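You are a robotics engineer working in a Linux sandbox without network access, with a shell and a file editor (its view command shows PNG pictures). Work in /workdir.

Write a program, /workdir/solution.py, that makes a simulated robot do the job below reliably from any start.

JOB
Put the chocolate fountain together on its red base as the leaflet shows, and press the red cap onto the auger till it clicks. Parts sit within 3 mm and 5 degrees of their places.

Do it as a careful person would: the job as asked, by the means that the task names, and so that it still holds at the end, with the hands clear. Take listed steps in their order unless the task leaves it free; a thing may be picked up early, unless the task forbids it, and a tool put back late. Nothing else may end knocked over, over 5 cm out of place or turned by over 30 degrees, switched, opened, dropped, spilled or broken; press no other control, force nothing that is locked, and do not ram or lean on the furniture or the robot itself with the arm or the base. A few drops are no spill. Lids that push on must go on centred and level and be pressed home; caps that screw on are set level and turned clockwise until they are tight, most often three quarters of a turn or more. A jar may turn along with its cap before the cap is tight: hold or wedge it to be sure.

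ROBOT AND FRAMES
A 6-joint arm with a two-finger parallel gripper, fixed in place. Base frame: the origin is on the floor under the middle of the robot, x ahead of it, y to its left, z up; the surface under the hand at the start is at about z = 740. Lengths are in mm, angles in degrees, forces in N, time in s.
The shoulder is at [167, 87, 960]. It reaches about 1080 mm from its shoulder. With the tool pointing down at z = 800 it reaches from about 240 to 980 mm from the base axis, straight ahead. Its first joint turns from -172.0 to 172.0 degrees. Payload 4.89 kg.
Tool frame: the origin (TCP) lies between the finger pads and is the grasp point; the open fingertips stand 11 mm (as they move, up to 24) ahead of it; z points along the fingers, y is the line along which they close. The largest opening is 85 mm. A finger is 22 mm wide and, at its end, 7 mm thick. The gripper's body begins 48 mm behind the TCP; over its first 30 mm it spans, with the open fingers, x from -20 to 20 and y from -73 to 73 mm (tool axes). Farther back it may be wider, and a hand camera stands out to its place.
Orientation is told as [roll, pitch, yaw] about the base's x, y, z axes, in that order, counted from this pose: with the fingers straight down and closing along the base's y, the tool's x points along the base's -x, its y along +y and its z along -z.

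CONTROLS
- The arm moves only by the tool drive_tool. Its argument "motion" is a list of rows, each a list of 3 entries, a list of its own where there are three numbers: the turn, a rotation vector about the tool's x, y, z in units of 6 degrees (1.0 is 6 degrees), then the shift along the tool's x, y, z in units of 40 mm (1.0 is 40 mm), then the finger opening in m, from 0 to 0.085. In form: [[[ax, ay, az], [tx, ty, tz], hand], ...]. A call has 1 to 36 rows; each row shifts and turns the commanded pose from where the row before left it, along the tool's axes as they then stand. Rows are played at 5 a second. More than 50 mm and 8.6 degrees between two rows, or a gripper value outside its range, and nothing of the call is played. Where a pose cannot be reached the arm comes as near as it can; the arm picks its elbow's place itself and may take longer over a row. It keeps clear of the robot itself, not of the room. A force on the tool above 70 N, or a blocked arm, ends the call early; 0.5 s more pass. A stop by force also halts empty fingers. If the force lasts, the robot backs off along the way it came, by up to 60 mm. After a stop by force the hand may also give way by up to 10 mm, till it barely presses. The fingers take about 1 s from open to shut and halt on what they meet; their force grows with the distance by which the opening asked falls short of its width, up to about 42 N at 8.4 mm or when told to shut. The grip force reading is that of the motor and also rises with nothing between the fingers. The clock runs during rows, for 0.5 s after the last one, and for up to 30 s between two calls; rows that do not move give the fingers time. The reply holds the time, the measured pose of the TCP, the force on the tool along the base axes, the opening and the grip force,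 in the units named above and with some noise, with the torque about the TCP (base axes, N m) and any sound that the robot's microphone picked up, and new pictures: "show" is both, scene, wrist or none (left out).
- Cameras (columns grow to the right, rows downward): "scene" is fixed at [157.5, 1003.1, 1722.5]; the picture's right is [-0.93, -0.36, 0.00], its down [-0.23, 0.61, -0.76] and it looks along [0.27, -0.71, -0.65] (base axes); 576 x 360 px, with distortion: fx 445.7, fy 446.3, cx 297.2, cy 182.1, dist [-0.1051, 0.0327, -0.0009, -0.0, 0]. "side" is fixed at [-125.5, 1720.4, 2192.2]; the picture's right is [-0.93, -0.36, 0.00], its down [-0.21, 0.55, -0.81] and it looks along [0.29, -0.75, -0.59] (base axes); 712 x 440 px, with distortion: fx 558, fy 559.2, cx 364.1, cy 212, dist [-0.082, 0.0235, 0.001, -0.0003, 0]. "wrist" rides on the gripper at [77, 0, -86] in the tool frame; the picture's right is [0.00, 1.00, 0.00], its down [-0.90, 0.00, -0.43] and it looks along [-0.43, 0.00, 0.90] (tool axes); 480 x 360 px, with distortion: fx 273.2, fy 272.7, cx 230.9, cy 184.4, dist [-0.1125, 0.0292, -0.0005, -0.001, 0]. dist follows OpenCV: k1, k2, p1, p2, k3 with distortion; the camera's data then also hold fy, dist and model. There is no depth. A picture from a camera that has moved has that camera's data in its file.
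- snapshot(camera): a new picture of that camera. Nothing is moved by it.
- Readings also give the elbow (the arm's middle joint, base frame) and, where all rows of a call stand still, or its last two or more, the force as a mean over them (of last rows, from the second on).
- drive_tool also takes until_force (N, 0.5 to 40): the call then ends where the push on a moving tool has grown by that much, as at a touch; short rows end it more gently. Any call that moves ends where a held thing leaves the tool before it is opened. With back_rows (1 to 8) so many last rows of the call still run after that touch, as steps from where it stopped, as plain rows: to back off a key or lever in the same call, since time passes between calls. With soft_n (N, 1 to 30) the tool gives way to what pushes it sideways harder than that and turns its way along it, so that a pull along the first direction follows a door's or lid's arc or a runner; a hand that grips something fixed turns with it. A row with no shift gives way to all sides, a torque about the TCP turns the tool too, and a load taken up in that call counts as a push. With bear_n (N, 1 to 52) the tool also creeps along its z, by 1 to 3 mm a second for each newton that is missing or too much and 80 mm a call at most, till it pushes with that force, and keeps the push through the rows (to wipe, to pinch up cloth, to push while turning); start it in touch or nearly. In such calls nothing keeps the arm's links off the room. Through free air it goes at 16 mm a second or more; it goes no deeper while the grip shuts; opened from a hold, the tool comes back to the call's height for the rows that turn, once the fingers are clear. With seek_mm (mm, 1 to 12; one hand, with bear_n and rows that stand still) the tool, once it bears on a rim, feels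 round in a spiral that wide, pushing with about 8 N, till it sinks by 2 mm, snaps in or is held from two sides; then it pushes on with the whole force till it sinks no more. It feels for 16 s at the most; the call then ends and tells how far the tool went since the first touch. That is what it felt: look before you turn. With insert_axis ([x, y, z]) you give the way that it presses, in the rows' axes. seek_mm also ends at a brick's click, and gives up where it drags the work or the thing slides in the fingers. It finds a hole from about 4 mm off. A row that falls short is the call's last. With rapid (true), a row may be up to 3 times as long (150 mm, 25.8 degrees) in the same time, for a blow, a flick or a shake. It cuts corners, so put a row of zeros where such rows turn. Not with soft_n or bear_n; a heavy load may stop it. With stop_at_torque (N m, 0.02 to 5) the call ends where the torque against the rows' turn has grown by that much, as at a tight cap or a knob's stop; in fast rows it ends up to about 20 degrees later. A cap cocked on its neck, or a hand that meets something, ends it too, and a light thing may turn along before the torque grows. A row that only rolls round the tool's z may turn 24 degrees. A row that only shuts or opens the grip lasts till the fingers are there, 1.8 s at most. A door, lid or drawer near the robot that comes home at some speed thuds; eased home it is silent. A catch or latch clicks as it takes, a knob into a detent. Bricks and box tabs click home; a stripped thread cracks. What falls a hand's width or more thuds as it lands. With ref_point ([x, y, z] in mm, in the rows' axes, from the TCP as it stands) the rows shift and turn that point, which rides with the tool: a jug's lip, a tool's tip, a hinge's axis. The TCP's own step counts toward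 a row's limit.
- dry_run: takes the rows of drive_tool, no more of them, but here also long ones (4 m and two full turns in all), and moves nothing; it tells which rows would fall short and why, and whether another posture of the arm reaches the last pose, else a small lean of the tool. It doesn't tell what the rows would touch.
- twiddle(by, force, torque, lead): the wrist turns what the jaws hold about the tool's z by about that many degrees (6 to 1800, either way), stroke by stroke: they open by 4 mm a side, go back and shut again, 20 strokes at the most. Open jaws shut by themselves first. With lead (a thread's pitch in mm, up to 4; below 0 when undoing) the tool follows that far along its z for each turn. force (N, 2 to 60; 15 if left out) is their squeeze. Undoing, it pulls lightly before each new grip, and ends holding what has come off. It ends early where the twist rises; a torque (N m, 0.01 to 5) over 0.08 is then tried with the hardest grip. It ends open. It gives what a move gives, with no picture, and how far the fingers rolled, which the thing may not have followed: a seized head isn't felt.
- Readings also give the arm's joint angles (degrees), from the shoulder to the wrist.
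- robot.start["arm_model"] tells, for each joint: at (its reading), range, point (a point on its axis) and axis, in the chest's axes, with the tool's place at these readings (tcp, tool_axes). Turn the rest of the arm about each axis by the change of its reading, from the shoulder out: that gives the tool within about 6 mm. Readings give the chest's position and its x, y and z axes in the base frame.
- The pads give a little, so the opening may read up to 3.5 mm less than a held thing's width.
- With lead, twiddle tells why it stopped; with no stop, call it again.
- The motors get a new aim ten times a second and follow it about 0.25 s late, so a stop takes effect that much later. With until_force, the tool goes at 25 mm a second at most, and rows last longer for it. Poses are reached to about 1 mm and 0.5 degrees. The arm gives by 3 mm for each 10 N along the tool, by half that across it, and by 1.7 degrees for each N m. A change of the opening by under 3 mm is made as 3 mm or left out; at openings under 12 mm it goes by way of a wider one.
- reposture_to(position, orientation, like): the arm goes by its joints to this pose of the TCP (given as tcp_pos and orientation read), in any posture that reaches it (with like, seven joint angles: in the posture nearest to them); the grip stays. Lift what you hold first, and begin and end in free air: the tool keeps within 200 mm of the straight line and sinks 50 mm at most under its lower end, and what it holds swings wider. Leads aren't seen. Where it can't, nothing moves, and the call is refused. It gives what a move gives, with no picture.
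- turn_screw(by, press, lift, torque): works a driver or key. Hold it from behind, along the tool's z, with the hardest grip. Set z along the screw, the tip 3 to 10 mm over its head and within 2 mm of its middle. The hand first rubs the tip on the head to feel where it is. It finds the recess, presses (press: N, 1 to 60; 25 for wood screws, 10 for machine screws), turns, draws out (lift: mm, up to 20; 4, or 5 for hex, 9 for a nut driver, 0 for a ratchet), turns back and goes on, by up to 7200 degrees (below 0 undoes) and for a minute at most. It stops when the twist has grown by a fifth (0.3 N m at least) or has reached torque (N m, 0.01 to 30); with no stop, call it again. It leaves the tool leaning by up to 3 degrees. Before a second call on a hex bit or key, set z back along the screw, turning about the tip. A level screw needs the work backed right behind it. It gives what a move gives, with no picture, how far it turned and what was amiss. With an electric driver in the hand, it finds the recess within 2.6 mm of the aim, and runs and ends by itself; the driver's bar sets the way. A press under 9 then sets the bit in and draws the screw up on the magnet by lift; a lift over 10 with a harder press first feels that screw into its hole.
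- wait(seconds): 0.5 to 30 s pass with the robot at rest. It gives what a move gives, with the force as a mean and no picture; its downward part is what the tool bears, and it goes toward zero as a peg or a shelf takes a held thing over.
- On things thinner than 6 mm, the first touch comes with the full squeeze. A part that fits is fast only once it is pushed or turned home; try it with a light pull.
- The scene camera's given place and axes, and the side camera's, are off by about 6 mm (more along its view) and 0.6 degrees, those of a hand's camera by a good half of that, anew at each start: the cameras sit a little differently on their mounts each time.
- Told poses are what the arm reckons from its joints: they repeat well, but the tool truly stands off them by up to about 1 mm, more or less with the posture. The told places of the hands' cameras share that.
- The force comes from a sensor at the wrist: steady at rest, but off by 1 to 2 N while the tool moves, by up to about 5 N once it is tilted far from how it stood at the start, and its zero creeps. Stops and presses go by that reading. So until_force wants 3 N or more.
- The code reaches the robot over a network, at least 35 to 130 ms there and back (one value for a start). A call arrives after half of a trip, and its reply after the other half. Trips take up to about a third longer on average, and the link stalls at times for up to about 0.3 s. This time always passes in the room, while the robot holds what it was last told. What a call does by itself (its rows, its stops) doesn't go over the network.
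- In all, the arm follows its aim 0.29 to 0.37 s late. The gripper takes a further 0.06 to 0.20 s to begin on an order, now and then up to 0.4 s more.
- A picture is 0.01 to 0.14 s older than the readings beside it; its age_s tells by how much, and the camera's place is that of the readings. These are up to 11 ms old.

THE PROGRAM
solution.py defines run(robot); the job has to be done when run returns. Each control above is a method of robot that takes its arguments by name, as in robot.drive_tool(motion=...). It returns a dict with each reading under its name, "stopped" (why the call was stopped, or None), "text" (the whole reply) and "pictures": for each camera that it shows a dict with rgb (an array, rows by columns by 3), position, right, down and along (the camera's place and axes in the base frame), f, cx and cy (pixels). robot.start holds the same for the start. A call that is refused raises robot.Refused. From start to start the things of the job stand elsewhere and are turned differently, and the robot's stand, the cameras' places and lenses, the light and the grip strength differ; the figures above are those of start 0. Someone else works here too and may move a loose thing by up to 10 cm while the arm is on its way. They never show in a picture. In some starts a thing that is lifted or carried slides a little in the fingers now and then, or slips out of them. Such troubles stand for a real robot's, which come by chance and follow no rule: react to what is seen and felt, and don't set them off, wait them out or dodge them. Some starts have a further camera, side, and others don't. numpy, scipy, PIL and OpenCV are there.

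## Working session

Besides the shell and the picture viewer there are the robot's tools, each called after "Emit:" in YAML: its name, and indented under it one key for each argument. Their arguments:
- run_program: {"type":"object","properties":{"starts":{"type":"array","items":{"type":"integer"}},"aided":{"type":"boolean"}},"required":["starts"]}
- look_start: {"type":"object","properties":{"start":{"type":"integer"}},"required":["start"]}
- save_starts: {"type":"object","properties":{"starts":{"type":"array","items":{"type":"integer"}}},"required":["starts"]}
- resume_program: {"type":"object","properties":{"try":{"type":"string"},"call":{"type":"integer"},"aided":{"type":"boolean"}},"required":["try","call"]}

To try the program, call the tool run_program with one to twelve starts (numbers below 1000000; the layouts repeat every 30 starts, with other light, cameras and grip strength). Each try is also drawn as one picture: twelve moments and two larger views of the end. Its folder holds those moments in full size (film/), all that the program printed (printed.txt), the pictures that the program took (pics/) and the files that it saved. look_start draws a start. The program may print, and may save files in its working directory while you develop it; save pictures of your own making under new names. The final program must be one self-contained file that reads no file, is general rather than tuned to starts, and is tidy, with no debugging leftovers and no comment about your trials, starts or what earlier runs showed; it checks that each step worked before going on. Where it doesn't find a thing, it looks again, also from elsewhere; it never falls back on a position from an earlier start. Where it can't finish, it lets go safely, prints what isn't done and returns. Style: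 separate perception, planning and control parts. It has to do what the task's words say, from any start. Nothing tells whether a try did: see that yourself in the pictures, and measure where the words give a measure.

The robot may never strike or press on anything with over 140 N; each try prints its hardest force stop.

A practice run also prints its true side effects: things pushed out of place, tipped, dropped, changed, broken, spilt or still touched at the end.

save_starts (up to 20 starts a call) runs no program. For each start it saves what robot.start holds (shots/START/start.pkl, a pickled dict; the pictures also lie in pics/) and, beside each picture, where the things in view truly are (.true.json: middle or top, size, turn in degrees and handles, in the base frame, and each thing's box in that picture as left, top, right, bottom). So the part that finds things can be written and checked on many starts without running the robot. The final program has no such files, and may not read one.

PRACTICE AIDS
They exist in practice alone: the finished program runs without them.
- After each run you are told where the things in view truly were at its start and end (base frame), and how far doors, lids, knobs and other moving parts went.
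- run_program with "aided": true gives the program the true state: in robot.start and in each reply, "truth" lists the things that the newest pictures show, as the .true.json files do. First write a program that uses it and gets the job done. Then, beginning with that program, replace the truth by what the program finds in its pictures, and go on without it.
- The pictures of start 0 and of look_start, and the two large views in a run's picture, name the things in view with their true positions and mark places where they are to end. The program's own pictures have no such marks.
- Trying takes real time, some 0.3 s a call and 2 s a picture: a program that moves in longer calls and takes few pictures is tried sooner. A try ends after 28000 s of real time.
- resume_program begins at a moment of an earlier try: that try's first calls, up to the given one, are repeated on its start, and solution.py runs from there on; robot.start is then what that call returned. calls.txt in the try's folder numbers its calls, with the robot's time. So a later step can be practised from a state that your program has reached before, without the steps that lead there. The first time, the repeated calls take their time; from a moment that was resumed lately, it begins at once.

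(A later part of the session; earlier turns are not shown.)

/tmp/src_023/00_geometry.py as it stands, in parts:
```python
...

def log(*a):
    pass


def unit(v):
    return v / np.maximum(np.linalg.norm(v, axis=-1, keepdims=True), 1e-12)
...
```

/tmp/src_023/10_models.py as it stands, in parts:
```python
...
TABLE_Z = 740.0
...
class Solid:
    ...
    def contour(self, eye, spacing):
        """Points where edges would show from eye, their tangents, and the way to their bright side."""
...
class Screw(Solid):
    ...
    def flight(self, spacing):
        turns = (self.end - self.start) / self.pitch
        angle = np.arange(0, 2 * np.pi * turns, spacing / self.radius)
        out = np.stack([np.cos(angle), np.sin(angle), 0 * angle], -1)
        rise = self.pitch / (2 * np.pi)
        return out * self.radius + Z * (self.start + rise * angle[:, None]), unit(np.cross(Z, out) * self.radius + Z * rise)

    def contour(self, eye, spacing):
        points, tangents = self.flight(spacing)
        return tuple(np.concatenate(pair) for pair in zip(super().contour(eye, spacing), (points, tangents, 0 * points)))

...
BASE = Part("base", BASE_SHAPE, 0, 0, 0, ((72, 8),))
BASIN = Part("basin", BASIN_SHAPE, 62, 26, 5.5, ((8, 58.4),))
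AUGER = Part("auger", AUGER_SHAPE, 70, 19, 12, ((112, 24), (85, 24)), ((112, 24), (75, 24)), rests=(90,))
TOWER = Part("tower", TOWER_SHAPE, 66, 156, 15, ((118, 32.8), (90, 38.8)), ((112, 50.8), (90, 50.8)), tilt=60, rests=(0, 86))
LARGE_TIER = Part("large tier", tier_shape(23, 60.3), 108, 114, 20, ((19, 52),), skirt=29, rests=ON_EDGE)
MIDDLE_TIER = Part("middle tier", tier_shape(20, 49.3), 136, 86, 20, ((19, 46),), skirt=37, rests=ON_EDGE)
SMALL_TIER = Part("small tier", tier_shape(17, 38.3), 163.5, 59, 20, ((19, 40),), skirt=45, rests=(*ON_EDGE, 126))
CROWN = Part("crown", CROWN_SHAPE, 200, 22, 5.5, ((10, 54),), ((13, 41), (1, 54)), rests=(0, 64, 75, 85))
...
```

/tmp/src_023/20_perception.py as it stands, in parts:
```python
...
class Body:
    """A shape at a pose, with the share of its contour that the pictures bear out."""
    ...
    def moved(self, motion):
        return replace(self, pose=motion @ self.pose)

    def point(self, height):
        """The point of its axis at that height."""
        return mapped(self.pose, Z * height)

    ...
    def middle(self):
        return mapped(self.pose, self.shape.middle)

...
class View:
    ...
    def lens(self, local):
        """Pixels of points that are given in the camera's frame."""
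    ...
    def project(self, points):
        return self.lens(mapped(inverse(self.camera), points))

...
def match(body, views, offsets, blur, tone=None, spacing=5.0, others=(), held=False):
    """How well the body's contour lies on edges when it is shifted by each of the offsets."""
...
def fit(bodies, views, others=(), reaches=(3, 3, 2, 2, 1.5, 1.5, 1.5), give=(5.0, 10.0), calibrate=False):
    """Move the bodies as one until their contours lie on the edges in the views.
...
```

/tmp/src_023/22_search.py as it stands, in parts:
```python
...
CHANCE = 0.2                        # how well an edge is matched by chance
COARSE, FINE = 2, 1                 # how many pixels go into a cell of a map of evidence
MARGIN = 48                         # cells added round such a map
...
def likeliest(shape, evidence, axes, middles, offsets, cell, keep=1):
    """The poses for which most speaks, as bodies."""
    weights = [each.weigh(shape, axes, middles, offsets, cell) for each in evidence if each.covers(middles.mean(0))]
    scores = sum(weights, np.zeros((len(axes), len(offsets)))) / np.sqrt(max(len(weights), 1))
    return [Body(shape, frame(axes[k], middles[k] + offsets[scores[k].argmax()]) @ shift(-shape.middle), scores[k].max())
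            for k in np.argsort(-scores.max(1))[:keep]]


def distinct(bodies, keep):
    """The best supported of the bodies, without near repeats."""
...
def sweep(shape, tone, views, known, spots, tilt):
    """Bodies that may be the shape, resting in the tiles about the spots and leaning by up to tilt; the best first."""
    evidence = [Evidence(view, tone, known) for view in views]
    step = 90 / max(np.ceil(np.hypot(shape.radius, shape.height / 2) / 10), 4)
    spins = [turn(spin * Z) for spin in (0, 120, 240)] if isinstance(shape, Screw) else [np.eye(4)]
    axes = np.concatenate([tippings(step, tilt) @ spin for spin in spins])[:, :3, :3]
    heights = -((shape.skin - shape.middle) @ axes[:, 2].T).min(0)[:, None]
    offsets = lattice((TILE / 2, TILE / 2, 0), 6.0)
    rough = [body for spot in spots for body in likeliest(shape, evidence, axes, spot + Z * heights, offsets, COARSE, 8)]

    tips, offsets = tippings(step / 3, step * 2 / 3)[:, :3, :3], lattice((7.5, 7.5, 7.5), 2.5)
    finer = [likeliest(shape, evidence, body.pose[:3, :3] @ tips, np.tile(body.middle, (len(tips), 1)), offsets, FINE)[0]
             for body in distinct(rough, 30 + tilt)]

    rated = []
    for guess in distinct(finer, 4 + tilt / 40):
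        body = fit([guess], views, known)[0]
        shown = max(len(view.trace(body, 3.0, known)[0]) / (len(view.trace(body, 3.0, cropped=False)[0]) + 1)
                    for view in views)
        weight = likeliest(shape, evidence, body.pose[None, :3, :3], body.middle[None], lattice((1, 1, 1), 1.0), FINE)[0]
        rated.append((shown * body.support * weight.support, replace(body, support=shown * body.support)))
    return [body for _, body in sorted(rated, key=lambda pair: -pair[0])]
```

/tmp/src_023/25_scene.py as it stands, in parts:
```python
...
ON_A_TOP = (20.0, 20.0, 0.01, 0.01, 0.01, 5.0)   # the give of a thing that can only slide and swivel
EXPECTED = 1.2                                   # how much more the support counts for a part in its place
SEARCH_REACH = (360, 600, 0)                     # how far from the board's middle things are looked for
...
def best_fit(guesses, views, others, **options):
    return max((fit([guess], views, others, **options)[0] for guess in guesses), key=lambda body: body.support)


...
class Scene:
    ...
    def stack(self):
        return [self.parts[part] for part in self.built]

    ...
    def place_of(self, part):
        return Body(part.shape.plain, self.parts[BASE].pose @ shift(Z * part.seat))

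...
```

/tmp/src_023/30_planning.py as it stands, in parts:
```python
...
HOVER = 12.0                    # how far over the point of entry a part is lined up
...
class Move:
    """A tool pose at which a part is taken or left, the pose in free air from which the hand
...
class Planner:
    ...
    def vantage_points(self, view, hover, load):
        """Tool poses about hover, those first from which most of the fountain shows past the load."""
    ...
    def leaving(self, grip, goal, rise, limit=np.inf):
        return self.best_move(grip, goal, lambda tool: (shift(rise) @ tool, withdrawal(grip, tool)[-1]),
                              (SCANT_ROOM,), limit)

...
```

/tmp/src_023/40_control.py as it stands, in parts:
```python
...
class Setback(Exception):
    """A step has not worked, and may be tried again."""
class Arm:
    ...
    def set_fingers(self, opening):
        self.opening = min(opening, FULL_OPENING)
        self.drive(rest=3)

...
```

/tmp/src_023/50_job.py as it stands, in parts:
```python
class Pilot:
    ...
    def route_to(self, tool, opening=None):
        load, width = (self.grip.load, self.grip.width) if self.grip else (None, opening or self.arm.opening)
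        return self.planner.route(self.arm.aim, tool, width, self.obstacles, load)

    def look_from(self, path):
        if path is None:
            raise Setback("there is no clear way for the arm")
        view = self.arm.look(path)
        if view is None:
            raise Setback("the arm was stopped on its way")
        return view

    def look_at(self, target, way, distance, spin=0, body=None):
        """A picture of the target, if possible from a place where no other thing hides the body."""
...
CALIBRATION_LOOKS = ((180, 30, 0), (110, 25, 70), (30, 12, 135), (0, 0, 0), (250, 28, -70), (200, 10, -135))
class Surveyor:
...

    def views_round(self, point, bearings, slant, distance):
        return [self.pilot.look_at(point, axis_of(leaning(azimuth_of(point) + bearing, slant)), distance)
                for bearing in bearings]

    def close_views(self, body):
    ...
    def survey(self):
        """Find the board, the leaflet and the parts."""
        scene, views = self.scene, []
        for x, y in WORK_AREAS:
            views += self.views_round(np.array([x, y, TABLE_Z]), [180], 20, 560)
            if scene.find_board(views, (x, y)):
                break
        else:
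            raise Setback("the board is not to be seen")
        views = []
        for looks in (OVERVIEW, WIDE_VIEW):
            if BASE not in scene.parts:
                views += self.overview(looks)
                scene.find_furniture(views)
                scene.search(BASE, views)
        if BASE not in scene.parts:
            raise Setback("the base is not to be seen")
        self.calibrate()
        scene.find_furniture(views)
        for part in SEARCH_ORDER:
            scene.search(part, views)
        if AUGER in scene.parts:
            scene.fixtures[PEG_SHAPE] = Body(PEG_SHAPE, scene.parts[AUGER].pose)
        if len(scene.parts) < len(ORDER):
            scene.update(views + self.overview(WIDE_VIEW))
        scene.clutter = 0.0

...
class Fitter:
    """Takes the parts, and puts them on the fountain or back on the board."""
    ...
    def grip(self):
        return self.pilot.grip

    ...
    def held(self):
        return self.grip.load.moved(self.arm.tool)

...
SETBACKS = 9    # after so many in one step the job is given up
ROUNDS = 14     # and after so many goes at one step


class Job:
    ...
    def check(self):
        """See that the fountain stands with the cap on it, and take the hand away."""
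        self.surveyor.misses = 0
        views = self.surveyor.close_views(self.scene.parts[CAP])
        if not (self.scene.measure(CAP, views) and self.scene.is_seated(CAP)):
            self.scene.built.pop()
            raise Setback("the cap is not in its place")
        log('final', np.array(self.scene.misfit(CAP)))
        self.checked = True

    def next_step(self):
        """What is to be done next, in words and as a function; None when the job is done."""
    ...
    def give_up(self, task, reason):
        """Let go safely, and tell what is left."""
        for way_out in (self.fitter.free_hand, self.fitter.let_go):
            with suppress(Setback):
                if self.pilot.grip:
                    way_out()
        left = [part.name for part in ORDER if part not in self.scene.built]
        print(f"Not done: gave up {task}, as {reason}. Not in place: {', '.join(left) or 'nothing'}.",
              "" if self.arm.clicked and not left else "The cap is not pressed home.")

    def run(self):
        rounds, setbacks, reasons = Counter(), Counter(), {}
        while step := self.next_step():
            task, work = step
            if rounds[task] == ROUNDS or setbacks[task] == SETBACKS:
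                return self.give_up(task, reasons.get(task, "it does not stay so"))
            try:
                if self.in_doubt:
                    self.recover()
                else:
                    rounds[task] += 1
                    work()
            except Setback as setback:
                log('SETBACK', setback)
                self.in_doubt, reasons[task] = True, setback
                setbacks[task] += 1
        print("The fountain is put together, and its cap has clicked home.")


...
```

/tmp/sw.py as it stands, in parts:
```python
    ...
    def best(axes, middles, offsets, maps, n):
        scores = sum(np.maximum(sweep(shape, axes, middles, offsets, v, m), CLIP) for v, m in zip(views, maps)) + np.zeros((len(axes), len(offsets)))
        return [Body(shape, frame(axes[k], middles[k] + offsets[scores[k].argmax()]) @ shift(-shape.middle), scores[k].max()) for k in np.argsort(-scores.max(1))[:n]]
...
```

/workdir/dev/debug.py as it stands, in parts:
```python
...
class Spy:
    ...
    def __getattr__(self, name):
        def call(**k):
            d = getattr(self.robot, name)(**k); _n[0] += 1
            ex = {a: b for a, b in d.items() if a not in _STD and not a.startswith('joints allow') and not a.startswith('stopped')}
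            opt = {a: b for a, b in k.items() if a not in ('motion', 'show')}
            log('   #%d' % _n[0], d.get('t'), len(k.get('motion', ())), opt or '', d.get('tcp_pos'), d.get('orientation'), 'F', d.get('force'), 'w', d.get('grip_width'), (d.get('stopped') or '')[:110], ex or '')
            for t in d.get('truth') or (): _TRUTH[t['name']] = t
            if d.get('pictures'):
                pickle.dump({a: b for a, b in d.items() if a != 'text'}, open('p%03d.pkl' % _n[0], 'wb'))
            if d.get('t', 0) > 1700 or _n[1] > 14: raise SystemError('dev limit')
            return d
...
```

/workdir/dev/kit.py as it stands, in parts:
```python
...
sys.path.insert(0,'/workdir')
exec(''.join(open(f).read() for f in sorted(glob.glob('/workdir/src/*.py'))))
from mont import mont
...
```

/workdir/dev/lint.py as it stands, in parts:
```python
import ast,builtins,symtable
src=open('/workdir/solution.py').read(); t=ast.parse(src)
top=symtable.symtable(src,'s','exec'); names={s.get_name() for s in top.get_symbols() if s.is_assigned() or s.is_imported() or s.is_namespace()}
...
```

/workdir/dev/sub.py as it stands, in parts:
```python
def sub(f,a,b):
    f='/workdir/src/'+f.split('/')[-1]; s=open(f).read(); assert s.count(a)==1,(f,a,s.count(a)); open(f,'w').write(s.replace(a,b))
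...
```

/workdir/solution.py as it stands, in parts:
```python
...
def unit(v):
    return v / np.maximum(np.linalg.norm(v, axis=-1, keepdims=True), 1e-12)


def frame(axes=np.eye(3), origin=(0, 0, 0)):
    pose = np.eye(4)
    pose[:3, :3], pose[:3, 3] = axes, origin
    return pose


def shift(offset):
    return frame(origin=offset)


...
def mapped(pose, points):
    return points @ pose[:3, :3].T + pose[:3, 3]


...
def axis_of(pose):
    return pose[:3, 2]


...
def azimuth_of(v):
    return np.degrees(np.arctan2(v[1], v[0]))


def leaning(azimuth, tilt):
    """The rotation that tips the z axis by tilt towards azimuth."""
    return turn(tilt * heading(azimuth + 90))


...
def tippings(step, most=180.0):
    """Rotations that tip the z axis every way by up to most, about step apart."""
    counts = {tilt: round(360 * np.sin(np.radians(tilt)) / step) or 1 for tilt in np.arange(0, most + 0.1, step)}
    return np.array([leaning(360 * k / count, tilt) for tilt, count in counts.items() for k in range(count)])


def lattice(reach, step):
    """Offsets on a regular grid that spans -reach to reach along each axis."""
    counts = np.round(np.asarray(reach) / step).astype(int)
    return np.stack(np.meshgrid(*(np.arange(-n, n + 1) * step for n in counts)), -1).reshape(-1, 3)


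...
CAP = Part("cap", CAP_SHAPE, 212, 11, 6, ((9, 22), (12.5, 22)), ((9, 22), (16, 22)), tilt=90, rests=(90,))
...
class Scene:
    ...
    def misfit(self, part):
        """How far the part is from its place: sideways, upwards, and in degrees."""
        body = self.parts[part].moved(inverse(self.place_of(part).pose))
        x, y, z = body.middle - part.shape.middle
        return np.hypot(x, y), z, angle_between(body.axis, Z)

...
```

```bash
cd /workdir; python - <<'EOF'
exec(open('/workdir/dev/sub.py').read())
sub('00_geometry.py','''def log(*a):
    pass


''','')
sub('50_job.py','''        log('final', np.array(self.scene.misfit(CAP)))
        self.checked = True
''','''        log('final', np.array(self.scene.misfit(CAP)))
        self.surveyor.views_round(self.scene.parts[CAP].middle, [180], 20, 320)
        self.checked = True
''')
sub('50_job.py','''ROUNDS = 14     # and after so many goes at one step
''','''ROUNDS = 14     # and after so many goes at one step
TROUBLES = (Setback, ArithmeticError, LookupError, ValueError, cv2.error)    # what has a step begun anew
''')
sub('50_job.py','with suppress(Setback):','with suppress(*TROUBLES):')
sub('50_job.py','''            except Setback as setback:
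                log('SETBACK', setback)
''','''            except TROUBLES as setback:
                log('SETBACK', setback, '' if isinstance(setback, Setback) else __import__('traceback').format_exc())
''')
EOF
cat > build.sh <<'EOF'
#!/bin/sh
# build.sh [extra files]: concatenates src/*.py (and dev extras) into solution.py; without extras the log lines go
cd /workdir && python - "$@" <<'PY'
import sys, glob, re
text = '\n\n\n'.join(open(f).read().strip('\n') for f in sorted(glob.glob('src/*.py'))) + '\n'
if sys.argv[1:]:
    text += ''.join(open(f).read() for f in sys.argv[1:])
else:
    text = re.sub(r'(?m)^ +log\(.*\n', '', text)
compile(text, 'solution.py', 'exec')
open('solution.py', 'w').write(text)
PY
EOF
sed -i 's#^exec(\x27\x27.join(open(f).read() for f in sorted(glob.glob(\x27/workdir/src/\*.py\x27))))#&\ndef log(*a): pass#' dev/kit.py; head -5 dev/kit.py
./build.sh; python dev/lint.py; awk 'length>120 {print FNR": "length": "$0}' solution.py; wc solution.py; python -m pyflakes solution.py; python -m pycodestyle --max-line-length=120 solution.py | head
```

```text
import sys,glob,pickle,os,time,json
sys.path.insert(0,'/workdir')
exec(''.join(open(f).read() for f in sorted(glob.glob('/workdir/src/*.py'))))
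def log(*a): pass
from mont import mont
missing attrs set()
unused set()
long lines []
211: 124:         return out * self.radius + Z * (self.start + rise * angle[:, None]), unit(np.cross(Z, out) * self.radius + Z * rise)
215: 121:         return tuple(np.concatenate(pair) for pair in zip(super().contour(eye, spacing), (points, tangents, 0 * points)))
320: 125: TOWER = Part("tower", TOWER_SHAPE, 66, 156, 15, ((118, 32.8), (90, 38.8)), ((112, 50.8), (90, 50.8)), tilt=60, rests=(0, 86))
505: 121:         return (pixels[..., 0] > 3) & (pixels[..., 0] < columns - 4) & (pixels[..., 1] > 3) & (pixels[..., 1] < rows - 4)
527: 122:         points, tangents, bright = mapped(body.pose, points), tangents @ body.pose[:3, :3].T, bright @ body.pose[:3, :3].T
583: 121:     local_rate = np.stack([((view.lens(local + 0.01 * step) - pixels) * normals).sum(1) * 100 for step in (X, Y, Z)], -1)
662: 125:                 maps[layer, MARGIN:-MARGIN, MARGIN:-MARGIN] = (100 * (np.minimum(spread, 1) - CHANCE) * free)[::cell, ::cell]
679: 122:         slide = np.clip(np.round((view.project(centre + offsets) - view.project(centre)) / cell), -MARGIN / 2, MARGIN / 2)
689: 121:     return [Body(shape, frame(axes[k], middles[k] + offsets[scores[k].argmax()]) @ shift(-shape.middle), scores[k].max())
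711: 121:     rough = [body for spot in spots for body in likeliest(shape, evidence, axes, spot + Z * heights, offsets, COARSE, 8)]
714: 121:     finer = [likeliest(shape, evidence, body.pose[:3, :3] @ tips, np.tile(body.middle, (len(tips), 1)), offsets, FINE)[0]
722: 121:         weight = likeliest(shape, evidence, body.pose[None, :3, :3], body.middle[None], lattice((1, 1, 1), 1.0), FINE)[0]
786: 123:         swung = best_fit([*guesses, slid], views, others, reaches=(5, 4, 3, 2, 2, 1.5, 1.5), give=(2, 0.3, 2, 0.1, 2, 0.1))
898: 123:             fits.append(fit([body.moved(motion) for body in self.stack], views, others, reaches=(6, 4, 3, 2, 2, 1.5, 1.5)))
1246: 125:                 moves += [Move(grip, grip.width + room, before, tool, after, cost + rank) for rank, room in enumerate(rooms)]
1537: 123:         views = [self.pilot.look_at(base.point(60), axis_of(leaning(azimuth_of(base.middle) + bearing, slant)), 270, twist)
1728: 123:         path = next(filter(None, map(self.pilot.route_to, self.planner.vantage_points(view, hover, self.grip.load))), None)
 1914 11634 97509 solution.py
python3.13: No module named pyflakes
python3.13: No module named pycodestyle
```

```bash
cd /workdir; python - <<'EOF'
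exec(open('/workdir/dev/sub.py').read())
sub('10_models.py','''        rise = self.pitch / (2 * np.pi)
        return out * self.radius + Z * (self.start + rise * angle[:, None]), unit(np.cross(Z, out) * self.radius + Z * rise)
''','''        rise = self.pitch / (2 * np.pi)
        points = out * self.radius + Z * (self.start + rise * angle[:, None])
        return points, unit(np.cross(Z, out) * self.radius + Z * rise)
''')
sub('10_models.py','''        return tuple(np.concatenate(pair) for pair in zip(super().contour(eye, spacing), (points, tangents, 0 * points)))
''','''        return tuple(map(np.concatenate, zip(super().contour(eye, spacing), (points, tangents, 0 * points))))
''')
sub('10_models.py','''((112, 50.8), (90, 50.8)), tilt=60, rests=(0, 86))''','''((112, 50.8), (90, 50.8)),
             tilt=60, rests=(0, 86))''')
sub('20_perception.py','''        return (pixels[..., 0] > 3) & (pixels[..., 0] < columns - 4) & (pixels[..., 1] > 3) & (pixels[..., 1] < rows - 4)
''','''        column, row = pixels[..., 0], pixels[..., 1]
        return (column > 3) & (column < columns - 4) & (row > 3) & (row < rows - 4)
''')
sub('20_perception.py','''        points, tangents, bright = mapped(body.pose, points), tangents @ body.pose[:3, :3].T, bright @ body.pose[:3, :3].T
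''','''        points, (tangents, bright) = mapped(body.pose, points), np.array([tangents, bright]) @ body.pose[:3, :3].T
''')
sub('20_perception.py','''    local_rate = np.stack([((view.lens(local + 0.01 * step) - pixels) * normals).sum(1) * 100 for step in (X, Y, Z)], -1)
''','''    local_rate = np.stack([((view.lens(local + way / 100) - pixels) * normals).sum(1) * 100 for way in (X, Y, Z)], -1)
''')
sub('22_search.py','''                maps[layer, MARGIN:-MARGIN, MARGIN:-MARGIN] = (100 * (np.minimum(spread, 1) - CHANCE) * free)[::cell, ::cell]
''','''                percent = 100 * (np.minimum(spread, 1) - CHANCE) * free
                maps[layer, MARGIN:-MARGIN, MARGIN:-MARGIN] = percent[::cell, ::cell]
''')
sub('22_search.py','''        slide = np.clip(np.round((view.project(centre + offsets) - view.project(centre)) / cell), -MARGIN / 2, MARGIN / 2)
''','''        slide = np.round((view.project(centre + offsets) - view.project(centre)) / cell).clip(-MARGIN / 2, MARGIN / 2)
''')
sub('22_search.py','''    return [Body(shape, frame(axes[k], middles[k] + offsets[scores[k].argmax()]) @ shift(-shape.middle), scores[k].max())
            for k in np.argsort(-scores.max(1))[:keep]]
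''','''    places, best = middles + offsets[scores.argmax(1)], scores.max(1)
    return [Body(shape, frame(axes[k], places[k]) @ shift(-shape.middle), best[k]) for k in np.argsort(-best)[:keep]]
''')
sub('22_search.py','''    rough = [body for spot in spots for body in likeliest(shape, evidence, axes, spot + Z * heights, offsets, COARSE, 8)]
''','''    rough = [body for spot in spots
             for body in likeliest(shape, evidence, axes, spot + Z * heights, offsets, COARSE, keep=8)]
''')
sub('22_search.py','''    tips, offsets = tippings(step / 3, step * 2 / 3)[:, :3, :3], lattice((7.5, 7.5, 7.5), 2.5)
    finer = [likeliest(shape, evidence, body.pose[:3, :3] @ tips, np.tile(body.middle, (len(tips), 1)), offsets, FINE)[0]
             for body in distinct(rough, 30 + tilt)]
''','''    def best_near(body, tips, offsets):
        middles = np.tile(body.middle, (len(tips), 1))
        return likeliest(shape, evidence, (body.pose @ tips)[:, :3, :3], middles, offsets, FINE)[0]

    tips, offsets = tippings(step / 3, step * 2 / 3), lattice((7.5, 7.5, 7.5), 2.5)
    finer = [best_near(body, tips, offsets) for body in distinct(rough, 30 + tilt)]
''')
sub('22_search.py','''        weight = likeliest(shape, evidence, body.pose[None, :3, :3], body.middle[None], lattice((1, 1, 1), 1.0), FINE)[0]
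        rated.append((shown * body.support * weight.support, replace(body, support=shown * body.support)))
''','''        weight = best_near(body, np.eye(4)[None], lattice((1, 1, 1), 1.0)).support
        rated.append((shown * body.support * weight, replace(body, support=shown * body.support)))
''')
sub('25_scene.py','''        swung = best_fit([*guesses, slid], views, others, reaches=(5, 4, 3, 2, 2, 1.5, 1.5), give=(2, 0.3, 2, 0.1, 2, 0.1))
''','''        swung = best_fit([*guesses, slid], views, others, reaches=(5, 4, 3, 2, 2, 1.5, 1.5), give=BETWEEN_PADS)
''')
sub('25_scene.py','''EXPECTED = 1.2 ''','''BETWEEN_PADS = (2.0, 0.3, 2.0, 0.1, 2.0, 0.1)    # and of one that is held, in the tool frame
EXPECTED = 1.2 ''')
sub('25_scene.py','''            fits.append(fit([body.moved(motion) for body in self.stack], views, others, reaches=(6, 4, 3, 2, 2, 1.5, 1.5)))
''','''            guess = [body.moved(motion) for body in self.stack]
            fits.append(fit(guess, views, others, reaches=(6, 4, 3, 2, 2, 1.5, 1.5)))
''')
sub('30_planning.py','''                moves += [Move(grip, grip.width + room, before, tool, after, cost + rank) for rank, room in enumerate(rooms)]
''','''                moves += [Move(grip, grip.width + room, before, tool, after, cost + rank)
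                          for rank, room in enumerate(rooms)]
''')
sub('50_job.py','''        views = [self.pilot.look_at(base.point(60), axis_of(leaning(azimuth_of(base.middle) + bearing, slant)), 270, twist)
                 for bearing, slant, twist in CALIBRATION_LOOKS]
''','''        views = [self.view_of(base.point(60), bearing, slant, 270, twist)
                 for bearing, slant, twist in CALIBRATION_LOOKS]
''')
sub('50_job.py','''    def views_round(self, point, bearings, slant, distance):
        return [self.pilot.look_at(point, axis_of(leaning(azimuth_of(point) + bearing, slant)), distance)
                for bearing in bearings]
''','''    def view_of(self, point, bearing, slant, distance, twist=0):
        """A picture of the point; a bearing of 180 puts the camera on the robot's side of it."""
        return self.pilot.look_at(point, axis_of(leaning(azimuth_of(point) + bearing, slant)), distance, twist)

    def views_round(self, point, bearings, slant, distance):
        return [self.view_of(point, bearing, slant, distance) for bearing in bearings]
''')
sub('50_job.py','''            views += self.views_round(np.array([x, y, TABLE_Z]), [180], 20, 560)
''','''            views.append(self.view_of(np.array([x, y, TABLE_Z]), 180, 20, 560))
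''')
sub('50_job.py','''self.surveyor.views_round(self.scene.parts[CAP].middle, [180], 20, 320)''','''self.surveyor.view_of(self.scene.parts[CAP].middle, 180, 20, 320)''')
sub('50_job.py','''        path = next(filter(None, map(self.pilot.route_to, self.planner.vantage_points(view, hover, self.grip.load))), None)
        view = self.pilot.look_from(path)
''','''        paths = map(self.pilot.route_to, self.planner.vantage_points(view, hover, self.grip.load))
        view = self.pilot.look_from(next(filter(None, paths), None))
''')
EOF
./build.sh; python dev/lint.py; awk 'length>120 {print FNR": "length": "$0}' solution.py; sed -n 1,12p dev/t_survey.py; cat dev/par.sh; timeout 500 python dev/t_survey.py 3 10 2>&1 | tail -22; python dev/t_stack.py
```

```text
missing attrs set()
unused set()
long lines []
exec(open('/workdir/dev/kit.py').read())
def log(*a): global LAST; LAST=a[2]
R={}
for d in sorted(glob.glob('/workdir/runs/01[1-4]_start*')): R[int(d.split('start')[1])%30]=d.split('/')[-1]
for s in [x for x in sorted(R) if len(sys.argv)<3 or str(x) in sys.argv[2:]][int(sys.argv[1])::2]:
    d=R[s]; ns=looks(d,'search base',6)[0][0]; m=run_mount(d)
    r=pickle.load(open(f'/workdir/runs/{d}/p{ns[0]:03d}.pkl','rb')); w=r['pictures']['wrist']
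    tool=frame(Rotation.from_euler('xyz',r['orientation'],degrees=True).as_matrix(),r['tcp_pos'])@TOOL_DOWN
    m0=Mount(inverse(tool)@frame(Rotation.from_matrix(np.array([w['right'],w['down'],w['along']]).T).as_matrix(),w['position']))
    V=[rload(d,n,m0) for n in ns]; T={}
    for v in V: T.update(v.truth)
    sc=Scene(); t0=time.time(); sc.find_board(V,np.array(T['dark draining board']['centre'])); sc.find_furniture(V)
#!/bin/sh
# par.sh script args: runs halves 0 and 1 in parallel
export OMP_NUM_THREADS=1 OPENBLAS_NUM_THREADS=1; s=$1; shift
python $s 0 "$@" > /tmp/b0.txt 2>&1 & python $s 1 "$@" > /tmp/b1.txt 2>&1; wait; cat /tmp/b0.txt /tmp/b1.txt
  pinned stack 0.6042617809559645 [53.88 10.85 -3.38] [-0.13  0.01  0.99]
022_start434 [62] True [454.68  -2.05 791.51] [-0.13  0.01  0.99] 1.1
  pinned stack 0.4052579115754769 [53.87 11.61 -4.29] [-0.11  0.    0.99]
022_start434 range(70, 76) True [454.67  -1.29 790.6 ] [-0.11  0.    0.99] 4.4
  pinned stack 0.3409065309124471 [-50.54 -44.89  -4.59] [-0.01  0.02  1.  ]
022_start438 [100] True [778.93 218.68 791.89] [-0. -0.  1.] 1.9
  pinned stack 0.43275352401781514 [-51.38 -43.66  -3.35] [0. 0. 1.]
022_start438 range(108, 114) True [778.19 219.67 793.13] [-0.  0.  1.] 7.9
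```

```bash
cd /workdir; timeout 560 dev/par.sh dev/t_survey.py 3 10 17 22 28 4 | cut -c1-220
```

```text
 3 base 0.64 basin 0.45 lt 0.38 BAD(6,0) mt 0.31 BAD(6,0) st 0.37 cr 0.31 au 0.32 cap 0.22 tw 0.23 25s
10 base 0.59 basin 0.69 lt 0.43 mt 0.41 st 0.47 cr 0.42 au 0.47 cap 0.35 tw 0.34 24s
22 base 0.52 basin 0.77 lt 0.53 mt 0.54 st 0.52 cr 0.52 au 0.55 cap 0.41 tw 0.49 24s
 4 base 0.70 basin 0.70 lt 0.53 mt 0.48 st 0.46 cr 0.47 au 0.44 cap 0.34 tw 0.35 25s
17 base 0.63 basin 0.67 lt 0.48 mt 0.42 st 0.42 cr 0.40 au 0.33 cap 0.31 tw 0.35 23s
28 base 0.52 basin 0.64 lt 0.47 mt 0.47 st 0.50 cr 0.49 au 0.54 cap 0.42 tw 0.41 24s
```

```bash
cd /workdir; ./build.sh dev/debug.py; python dev/lint.py
```

```text
missing attrs set()
unused set()
long lines [1959, 1965]
```

Emit:
run_program:
  starts: [442,443,444,445,447,448,449,450,451,452]
  aided: true

```text
start 442: the program ran to its end; ended at 471 s after 142 calls; force stops 0; side effects: none; picture: runs/024_start442/film.png
truly, at the start (base frame, mm): fountain base middle [587.0, 137.0, 793.0], turned -126.0 degrees; fountain basin middle [663.0, 370.0, 767.0], turned -73.0 degrees; auger middle [803.0, 246.0, 825.0], turned -95.0 degrees; fountain tower middle [809.0, 325.0, 820.0], turned -95.0 degrees; large tier middle [597.0, -184.0, 764.0], turned -150.0 degrees; middle tier middle [616.0, -21.0, 764.0], turned -95.0 degrees; small tier middle [810.0, -161.0, 764.0], turned -130.0 degrees; fountain crown middle [788.0, 140.0, 760.0], turned 80.0 degrees; auger cap middle [848.0, 22.0, 751.0], turned 15.0 degrees
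truly, at the end (base frame, mm): fountain base middle [587.0, 137.0, 793.0], turned -126.0 degrees; fountain basin middle [587.0, 137.0, 829.0], turned -100.0 degrees; auger middle [586.0, 137.0, 895.0], turned -91.0 degrees; fountain tower middle [587.0, 137.0, 886.0], turned -105.0 degrees; large tier middle [588.0, 137.0, 872.0], turned -128.0 degrees; middle tier middle [586.0, 137.0, 900.0], turned -49.0 degrees; small tier middle [587.0, 137.0, 927.0], turned -95.0 degrees; fountain crown middle [587.0, 138.0, 960.0], turned 122.0 degrees; auger cap middle [586.0, 137.0, 974.0], turned -44.0 degrees
The fountain is put together, and its cap has clicked home.

start 443: the program ran to its end; ended at 421 s after 127 calls; force stops 0; side effects: none; picture: runs/024_start443/film.png
truly, at the start (base frame, mm): fountain base middle [497.0, 175.0, 793.0], turned 17.0 degrees; fountain basin middle [489.0, 446.0, 767.0], turned 28.0 degrees; auger middle [694.0, 232.0, 825.0], turned -88.0 degrees; fountain tower middle [797.0, 77.0, 808.0], turned -82.0 degrees; large tier middle [459.0, -216.0, 762.0], turned 52.0 degrees; middle tier middle [542.0, -24.0, 764.0], turned 29.0 degrees; small tier middle [751.0, -271.0, 761.0], turned 65.0 degrees; fountain crown middle [671.0, 171.0, 760.0], turned 169.0 degrees; auger cap middle [686.0, -63.0, 760.0], turned 130.0 degrees
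truly, at the end (base frame, mm): fountain base middle [497.0, 175.0, 793.0], turned 17.0 degrees; fountain basin middle [497.0, 176.0, 829.0], turned 2.0 degrees; auger middle [497.0, 175.0, 895.0], turned -93.0 degrees; fountain tower middle [497.0, 175.0, 886.0], turned -80.0 degrees; large tier middle [498.0, 175.0, 872.0], turned 104.0 degrees; middle tier middle [497.0, 176.0, 900.0], turned 49.0 degrees; small tier middle [497.0, 175.0, 927.0], turned 104.0 degrees; fountain crown middle [497.0, 176.0, 960.0], turned 126.0 degrees; auger cap middle [497.0, 175.0, 974.0], turned 11.0 degrees
The fountain is put together, and its cap has clicked home.

start 444: the program ran to its end; ended at 574 s after 170 calls; force stops 0; side effects: none; picture: runs/024_start444/film.png
truly, at the start (base frame, mm): fountain base middle [566.0, 85.0, 793.0], turned -87.0 degrees; fountain basin middle [468.0, 275.0, 767.0], turned 69.0 degrees; auger middle [699.0, 217.0, 825.0], turned -87.0 degrees; fountain tower middle [721.0, 64.0, 820.0], turned -89.0 degrees; large tier middle [538.0, -261.0, 764.0], turned 151.0 degrees; middle tier middle [497.0, -69.0, 764.0], turned 82.0 degrees; small tier middle [725.0, -280.0, 764.0], turned -22.0 degrees; fountain crown middle [636.0, -24.0, 760.0], turned 12.0 degrees; auger cap middle [662.0, 137.0, 760.0], turned -140.0 degrees
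truly, at the end (base frame, mm): fountain base middle [566.0, 85.0, 793.0], turned -87.0 degrees; fountain basin middle [566.0, 85.0, 829.0], turned 50.0 degrees; auger middle [566.0, 85.0, 895.0], turned -105.0 degrees; fountain tower middle [566.0, 85.0, 886.0], turned -87.0 degrees; large tier middle [566.0, 85.0, 872.0], turned -169.0 degrees; middle tier middle [567.0, 85.0, 900.0], turned 133.0 degrees; small tier middle [566.0, 85.0, 927.0], turned 7.0 degrees; fountain crown middle [565.0, 85.0, 960.0], turned 35.0 degrees; auger cap middle [566.0, 85.0, 974.0], turned -56.0 degrees
The fountain is put together, and its cap has clicked home.

start 445: the program ran to its end; ended at 418 s after 125 calls; force stops 0; side effects: none; picture: runs/024_start445/film.png
truly, at the start (base frame, mm): fountain base middle [719.0, 131.0, 793.0], turned -90.0 degrees; fountain basin middle [717.0, 328.0, 767.0], turned -4.0 degrees; auger middle [860.0, 255.0, 825.0], turned -90.0 degrees; fountain tower middle [860.0, 335.0, 820.0], turned -90.0 degrees; large tier middle [661.0, -194.0, 764.0], turned 178.0 degrees; middle tier middle [650.0, -13.0, 764.0], turned -17.0 degrees; small tier middle [835.0, -151.0, 764.0], turned -174.0 degrees; fountain crown middle [895.0, 22.0, 760.0], turned -13.0 degrees; auger cap middle [875.0, 161.0, 760.0], turned -116.0 degrees
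truly, at the end (base frame, mm): fountain base middle [719.0, 131.0, 793.0], turned -90.0 degrees; fountain basin middle [720.0, 131.0, 829.0], turned -26.0 degrees; auger middle [719.0, 131.0, 895.0], turned -95.0 degrees; fountain tower middle [719.0, 131.0, 886.0], turned -101.0 degrees; large tier middle [719.0, 131.0, 872.0], turned -151.0 degrees; middle tier middle [718.0, 131.0, 900.0], turned 40.0 degrees; small tier middle [719.0, 131.0, 927.0], turned -156.0 degrees; fountain crown middle [718.0, 131.0, 960.0], turned -21.0 degrees; auger cap middle [719.0, 131.0, 974.0], turned -165.0 degrees
The fountain is put together, and its cap has clicked home.

start 447: the program ran to its end; ended at 431 s after 126 calls; force stops 0; side effects: none; picture: runs/024_start447/film.png
truly, at the start (base frame, mm): fountain base middle [572.0, 249.0, 793.0], turned -87.0 degrees; fountain basin middle [634.0, 563.0, 767.0], turned 17.0 degrees; auger middle [706.0, 381.0, 825.0], turned -87.0 degrees; fountain tower middle [600.0, 369.0, 820.0], turned 27.0 degrees; large tier middle [537.0, -96.0, 764.0], turned -146.0 degrees; middle tier middle [518.0, 101.0, 764.0], turned 28.0 degrees; small tier middle [751.0, -77.0, 764.0], turned -99.0 degrees; fountain crown middle [736.0, 213.0, 760.0], turned -33.0 degrees; auger cap middle [708.0, 292.0, 760.0], turned 129.0 degrees; dark draining board middle [617.0, 251.0, 754.0], turned -87.0 degrees
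truly, at the end (base frame, mm): fountain base middle [572.0, 249.0, 793.0], turned -87.0 degrees; fountain basin middle [573.0, 249.0, 829.0], turned 5.0 degrees; auger middle [572.0, 249.0, 895.0], turned -94.0 degrees; fountain tower middle [574.0, 249.0, 886.0], turned -14.0 degrees; large tier middle [573.0, 248.0, 872.0], turned -101.0 degrees; middle tier middle [573.0, 248.0, 900.0], turned 96.0 degrees; small tier middle [574.0, 249.0, 927.0], turned -71.0 degrees; fountain crown middle [573.0, 249.0, 960.0], turned -63.0 degrees; auger cap middle [572.0, 249.0, 974.0], turned 173.0 degrees
The fountain is put together, and its cap has clicked home.

start 448: the program ran to its end; ended at 415 s after 126 calls; force stops 0; side effects: none; picture: runs/024_start448/film.png
truly, at the start (base frame, mm): fountain base middle [660.0, 84.0, 793.0], turned 138.0 degrees; fountain basin middle [624.0, 300.0, 767.0], turned -155.0 degrees; auger middle [861.0, 186.0, 825.0], turned -91.0 degrees; fountain tower middle [890.0, 125.0, 820.0], turned -20.0 degrees; large tier middle [683.0, -275.0, 764.0], turned -40.0 degrees; middle tier middle [735.0, -98.0, 764.0], turned -11.0 degrees; small tier middle [861.0, -327.0, 763.0], turned 28.0 degrees; fountain crown middle [883.0, -136.0, 760.0], turned 94.0 degrees; auger cap middle [900.0, -49.0, 760.0], turned -129.0 degrees
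truly, at the end (base frame, mm): fountain base middle [660.0, 84.0, 793.0], turned 138.0 degrees; fountain basin middle [660.0, 84.0, 829.0], turned -164.0 degrees; auger middle [659.0, 84.0, 895.0], turned -63.0 degrees; fountain tower middle [660.0, 84.0, 886.0], turned -24.0 degrees; large tier middle [660.0, 84.0, 872.0], turned 14.0 degrees; middle tier middle [660.0, 84.0, 900.0], turned 10.0 degrees; small tier middle [660.0, 84.0, 927.0], turned 50.0 degrees; fountain crown middle [660.0, 84.0, 960.0], turned 121.0 degrees; auger cap middle [659.0, 84.0, 974.0], turned -174.0 degrees
The fountain is put together, and its cap has clicked home.

start 449: the program ran to its end; ended at 469 s after 136 calls; force stops 0; side effects: none; picture: runs/024_start449/film.png
truly, at the start (base frame, mm): fountain base middle [722.0, 240.0, 793.0], turned -103.0 degrees; fountain basin middle [681.0, 486.0, 767.0], turned -14.0 degrees; auger middle [851.0, 275.0, 825.0], turned -91.0 degrees; fountain tower middle [863.0, 373.0, 820.0], turned 101.0 degrees; large tier middle [696.0, -230.0, 764.0], turned 118.0 degrees; middle tier middle [706.0, 1.0, 764.0], turned -113.0 degrees; small tier middle [857.0, -182.0, 764.0], turned 168.0 degrees; fountain crown middle [822.0, -3.0, 760.0], turned 49.0 degrees; auger cap middle [888.0, 216.0, 760.0], turned 145.0 degrees; dark draining board middle [755.0, 151.0, 754.0], turned -91.0 degrees
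truly, at the end (base frame, mm): fountain base middle [722.0, 240.0, 793.0], turned -103.0 degrees; fountain basin middle [723.0, 239.0, 829.0], turned -24.0 degrees; auger middle [722.0, 240.0, 895.0], turned -81.0 degrees; fountain tower middle [722.0, 239.0, 886.0], turned 100.0 degrees; large tier middle [722.0, 240.0, 872.0], turned 160.0 degrees; middle tier middle [722.0, 240.0, 900.0], turned -119.0 degrees; small tier middle [723.0, 240.0, 927.0], turned -165.0 degrees; fountain crown middle [722.0, 240.0, 960.0], turned 76.0 degrees; auger cap middle [722.0, 240.0, 974.0], turned -51.0 degrees
The fountain is put together, and its cap has clicked home.

start 450: the program ran to its end; ended at 411 s after 126 calls; force stops 0; side effects: none; picture: runs/024_start450/film.png
truly, at the start (base frame, mm): fountain base middle [510.0, 83.0, 793.0], turned 91.0 degrees; fountain basin middle [502.0, 381.0, 767.0], turned 37.0 degrees; auger middle [704.0, 183.0, 825.0], turned -92.0 degrees; fountain tower middle [668.0, 241.0, 820.0], turned -96.0 degrees; large tier middle [554.0, -309.0, 764.0], turned -13.0 degrees; middle tier middle [539.0, -74.0, 764.0], turned 101.0 degrees; small tier middle [737.0, -321.0, 760.0], turned -131.0 degrees; fountain crown middle [735.0, 80.0, 760.0], turned 97.0 degrees; auger cap middle [729.0, -89.0, 760.0], turned -10.0 degrees; dark draining board middle [605.0, 62.0, 754.0], turned -92.0 degrees
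truly, at the end (base frame, mm): fountain base middle [510.0, 83.0, 793.0], turned 91.0 degrees; fountain basin middle [511.0, 83.0, 829.0], turned 11.0 degrees; auger middle [510.0, 83.0, 895.0], turned -70.0 degrees; fountain tower middle [510.0, 84.0, 886.0], turned -110.0 degrees; large tier middle [510.0, 83.0, 872.0], turned 28.0 degrees; middle tier middle [510.0, 83.0, 900.0], turned 144.0 degrees; small tier middle [510.0, 83.0, 927.0], turned -89.0 degrees; fountain crown middle [511.0, 84.0, 960.0], turned 89.0 degrees; auger cap middle [510.0, 83.0, 974.0], turned 145.0 degrees
The fountain is put together, and its cap has clicked home.

start 451: the program ran to its end; ended at 410 s after 122 calls; force stops 0; side effects: none; picture: runs/024_start451/film.png
truly, at the start (base frame, mm): fountain base middle [633.0, 59.0, 793.0], turned -40.0 degrees; fountain basin middle [744.0, 407.0, 767.0], turned -48.0 degrees; auger middle [849.0, 171.0, 825.0], turned -92.0 degrees; fountain tower middle [850.0, 33.0, 820.0], turned 22.0 degrees; large tier middle [624.0, -314.0, 761.0], turned -80.0 degrees; middle tier middle [653.0, -152.0, 764.0], turned -7.0 degrees; small tier middle [893.0, -241.0, 762.0], turned -102.0 degrees; fountain crown middle [801.0, -167.0, 760.0], turned 176.0 degrees; auger cap middle [891.0, 180.0, 760.0], turned 147.0 degrees; dark draining board middle [750.0, 49.0, 754.0], turned -92.0 degrees
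truly, at the end (base frame, mm): fountain base middle [633.0, 59.0, 793.0], turned -40.0 degrees; fountain basin middle [633.0, 60.0, 829.0], turned -81.0 degrees; auger middle [633.0, 60.0, 895.0], turned -98.0 degrees; fountain tower middle [632.0, 59.0, 886.0], turned 26.0 degrees; large tier middle [632.0, 59.0, 872.0], turned -43.0 degrees; middle tier middle [632.0, 59.0, 900.0], turned 16.0 degrees; small tier middle [632.0, 60.0, 927.0], turned -91.0 degrees; fountain crown middle [632.0, 59.0, 960.0], turned -168.0 degrees; auger cap middle [633.0, 60.0, 974.0], turned 165.0 degrees
The fountain is put together, and its cap has clicked home.

start 452: the program ran to its end; ended at 575 s after 163 calls; force stops 0; side effects: none; picture: runs/024_start452/film.png
truly, at the start (base frame, mm): fountain base middle [681.0, 62.0, 793.0], turned -91.0 degrees; fountain basin middle [664.0, 349.0, 767.0], turned -118.0 degrees; auger middle [802.0, 135.0, 825.0], turned -92.0 degrees; fountain tower middle [813.0, 53.0, 820.0], turned -69.0 degrees; large tier middle [627.0, -314.0, 764.0], turned 39.0 degrees; middle tier middle [579.0, -129.0, 764.0], turned 63.0 degrees; small tier middle [836.0, -305.0, 763.0], turned 106.0 degrees; fountain crown middle [759.0, -127.0, 760.0], turned 85.0 degrees; auger cap middle [893.0, -128.0, 751.0], turned 156.0 degrees; dark draining board middle [702.0, 14.0, 754.0], turned -92.0 degrees
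truly, at the end (base frame, mm): fountain base middle [681.0, 62.0, 793.0], turned -91.0 degrees; fountain basin middle [682.0, 62.0, 829.0], turned -153.0 degrees; auger middle [681.0, 62.0, 895.0], turned -103.0 degrees; fountain tower middle [681.0, 62.0, 886.0], turned -97.0 degrees; large tier middle [681.0, 62.0, 872.0], turned 75.0 degrees; middle tier middle [680.0, 63.0, 900.0], turned 98.0 degrees; small tier middle [681.0, 63.0, 927.0], turned 131.0 degrees; fountain crown middle [681.0, 63.0, 960.0], turned 99.0 degrees; auger cap middle [681.0, 62.0, 974.0], turned 12.0 degrees
The fountain is put together, and its cap has clicked home.
```

```bash
cd /workdir; cp -r src /tmp/src_024; python - <<'EOF'
import glob,re,numpy as np
n=0;ns=0
for f in sorted(glob.glob('runs/0*_start*/log.txt')):
    b=int(f[5:8])
    if b<15: continue
    n+=1; part=None; base=None; out=[]; took=None; last=None
    for l in open(f):
        num=lambda s:np.array([float(x) for x in re.findall(r'-?\d+\.?\d*',s)])
        if l.startswith('calibrated'): base=num(l.split('[')[2])[:3]
        if l.startswith('inspect base'): base=num(l.split('[')[1])[:3]
        m=re.match(r'inspect ([a-z ]+) \[(.*?)\]',l)
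        if m: part=m[1]; took=num(m[2])
        if l.startswith('DROPPED'):
            p=num(l); out.append(f"{part}: from pick {np.hypot(*(p-took)[:2]):.0f} up {p[2]-took[2]:.0f}, to axis {np.hypot(*(p-base)[:2]):.0f}")
    if out: ns+=1; print(f[5:-8],' | '.join(out))
print(n,ns)
EOF
```

```text
015_start303 base: from pick 44 up 15, to axis 44
015_start318 small tier: from pick 268 up 277, to axis 236
015_start328 auger: from pick 156 up 142, to axis 69 | large tier: from pick 0 up 39, to axis 360
016_start331 large tier: from pick 374 up 238, to axis 2 | middle tier: from pick 12 up 274, to axis 200
016_start336 basin: from pick 1 up 40, to axis 252 | basin: from pick 100 up 140, to axis 152 | middle tier: from pick 139 up 274, to axis 146 | cap: from pick 49 up 279, to axis 288
016_start356 tower: from pick 0 up 40, to axis 225 | crown: from pick 1 up 241, to axis 290 | crown: from pick 1 up 211, to axis 289 | cap: from pick 1 up 39, to axis 237
017_start331 small tier: from pick 0 up 40, to axis 188
018_start360 cap: from pick 172 up 273, to axis 106
018_start373 cap: from pick 0 up 251, to axis 276
018_start379 large tier: from pick 139 up 275, to axis 289 | small tier: from pick 1 up 50, to axis 478 | crown: from pick 1 up 231, to axis 267
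019_start395 large tier: from pick 99 up 276, to axis 350
019_start403 tower: from pick 48 up -6, to axis 200 | tower: from pick 20 up -5, to axis 199
020_start394 basin: from pick 1 up 40, to axis 364 | tower: from pick 0 up 41, to axis 291
020_start399 small tier: from pick 33 up 276, to axis 291
020_start409 large tier: from pick 0 up 40, to axis 428
021_start401 tower: from pick 121 up 314, to axis 141 | small tier: from pick 2 up 194, to axis 540 | small tier: from pick 147 up 283, to axis 423
021_start423 tower: from pick 0 up 40, to axis 185 | tower: from pick 0 up 182, to axis 185 | small tier: from pick 17 up 274, to axis 137
021_start426 basin: from pick 101 up 141, to axis 151 | middle tier: from pick 0 up 40, to axis 285
022_start430 tower: from pick 0 up 41, to axis 263
022_start435 auger: from pick 58 up 120, to axis 226
023_start440 basin: from pick 48 up 141, to axis 267
024_start444 cap: from pick 1 up 45, to axis 240
024_start452 large tier: from pick 7 up 272, to axis 373 | cap: from pick 133 up 283, to axis 152
84 23
```

```bash
cd /workdir; cat > dev/slipper.py <<'EOF'


# dev only: lets a part go near the fountain, to try the recovery
_line_up = Fitter.line_up
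_SLIPS = {0: {AUGER: 45, CAP: 12}, 1: {TOWER: 25, CROWN: 35}, 2: {BASIN: 35, CAP: 40}, 3: {LARGE_TIER: 22, CROWN: 14},
          4: {MIDDLE_TIER: 45, CAP: 22}, 5: {SMALL_TIER: 16, CAP: 70}, 6: {AUGER: 15, CROWN: 65}, 7: {TOWER: 60, SMALL_TIER: 55},
          8: {LARGE_TIER: 70, CAP: 7}, 9: {BASIN: 75, MIDDLE_TIER: 15}}
def _slip_line_up(self):
    if not hasattr(self, 'slips'):
        base = self.scene.parts[BASE].middle
        k = min(_LAYOUTS, key=lambda k: np.hypot(*(np.array(_LAYOUTS[k]) - base[:2])))
        self.slips = dict(_SLIPS[k])
    part = self.grip.part
    if part in self.slips:
        r = self.slips.pop(part)
        goal = self.scene.place_of(part)
        move = self.planner.leaving(self.grip, goal, goal.axis * (part.entry + HOVER))
        way = unit((self.held.middle - goal.middle) * (1, 1, 0))
        self.pilot.look_from(self.pilot.route_to(shift(r * way) @ move.before))
        log('SLIP', part.name, r)
        self.arm.set_fingers(self.grip.width + 25); self.arm.set_fingers(0)
        raise Setback('provoked')
    return _line_up(self)
Fitter.line_up = _slip_line_up
_LAYOUTS = {0: (510, 83), 1: (633, 59), 2: (681, 62), 3: (570, 131), 4: (713, 273), 5: (596, 296), 6: (659, 33), 7: (553, 44), 8: (657, 108), 9: (779, 218)}
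EOF
sed -i 's/_n\[1\] > 14/_n[1] > 11/; s/> 1700/> 1300/' dev/debug.py; ./build.sh dev/debug.py dev/slipper.py; python dev/lint.py
```

```text
missing attrs set()
unused set()
long lines [1959, 1965, 1987, 2006]
```

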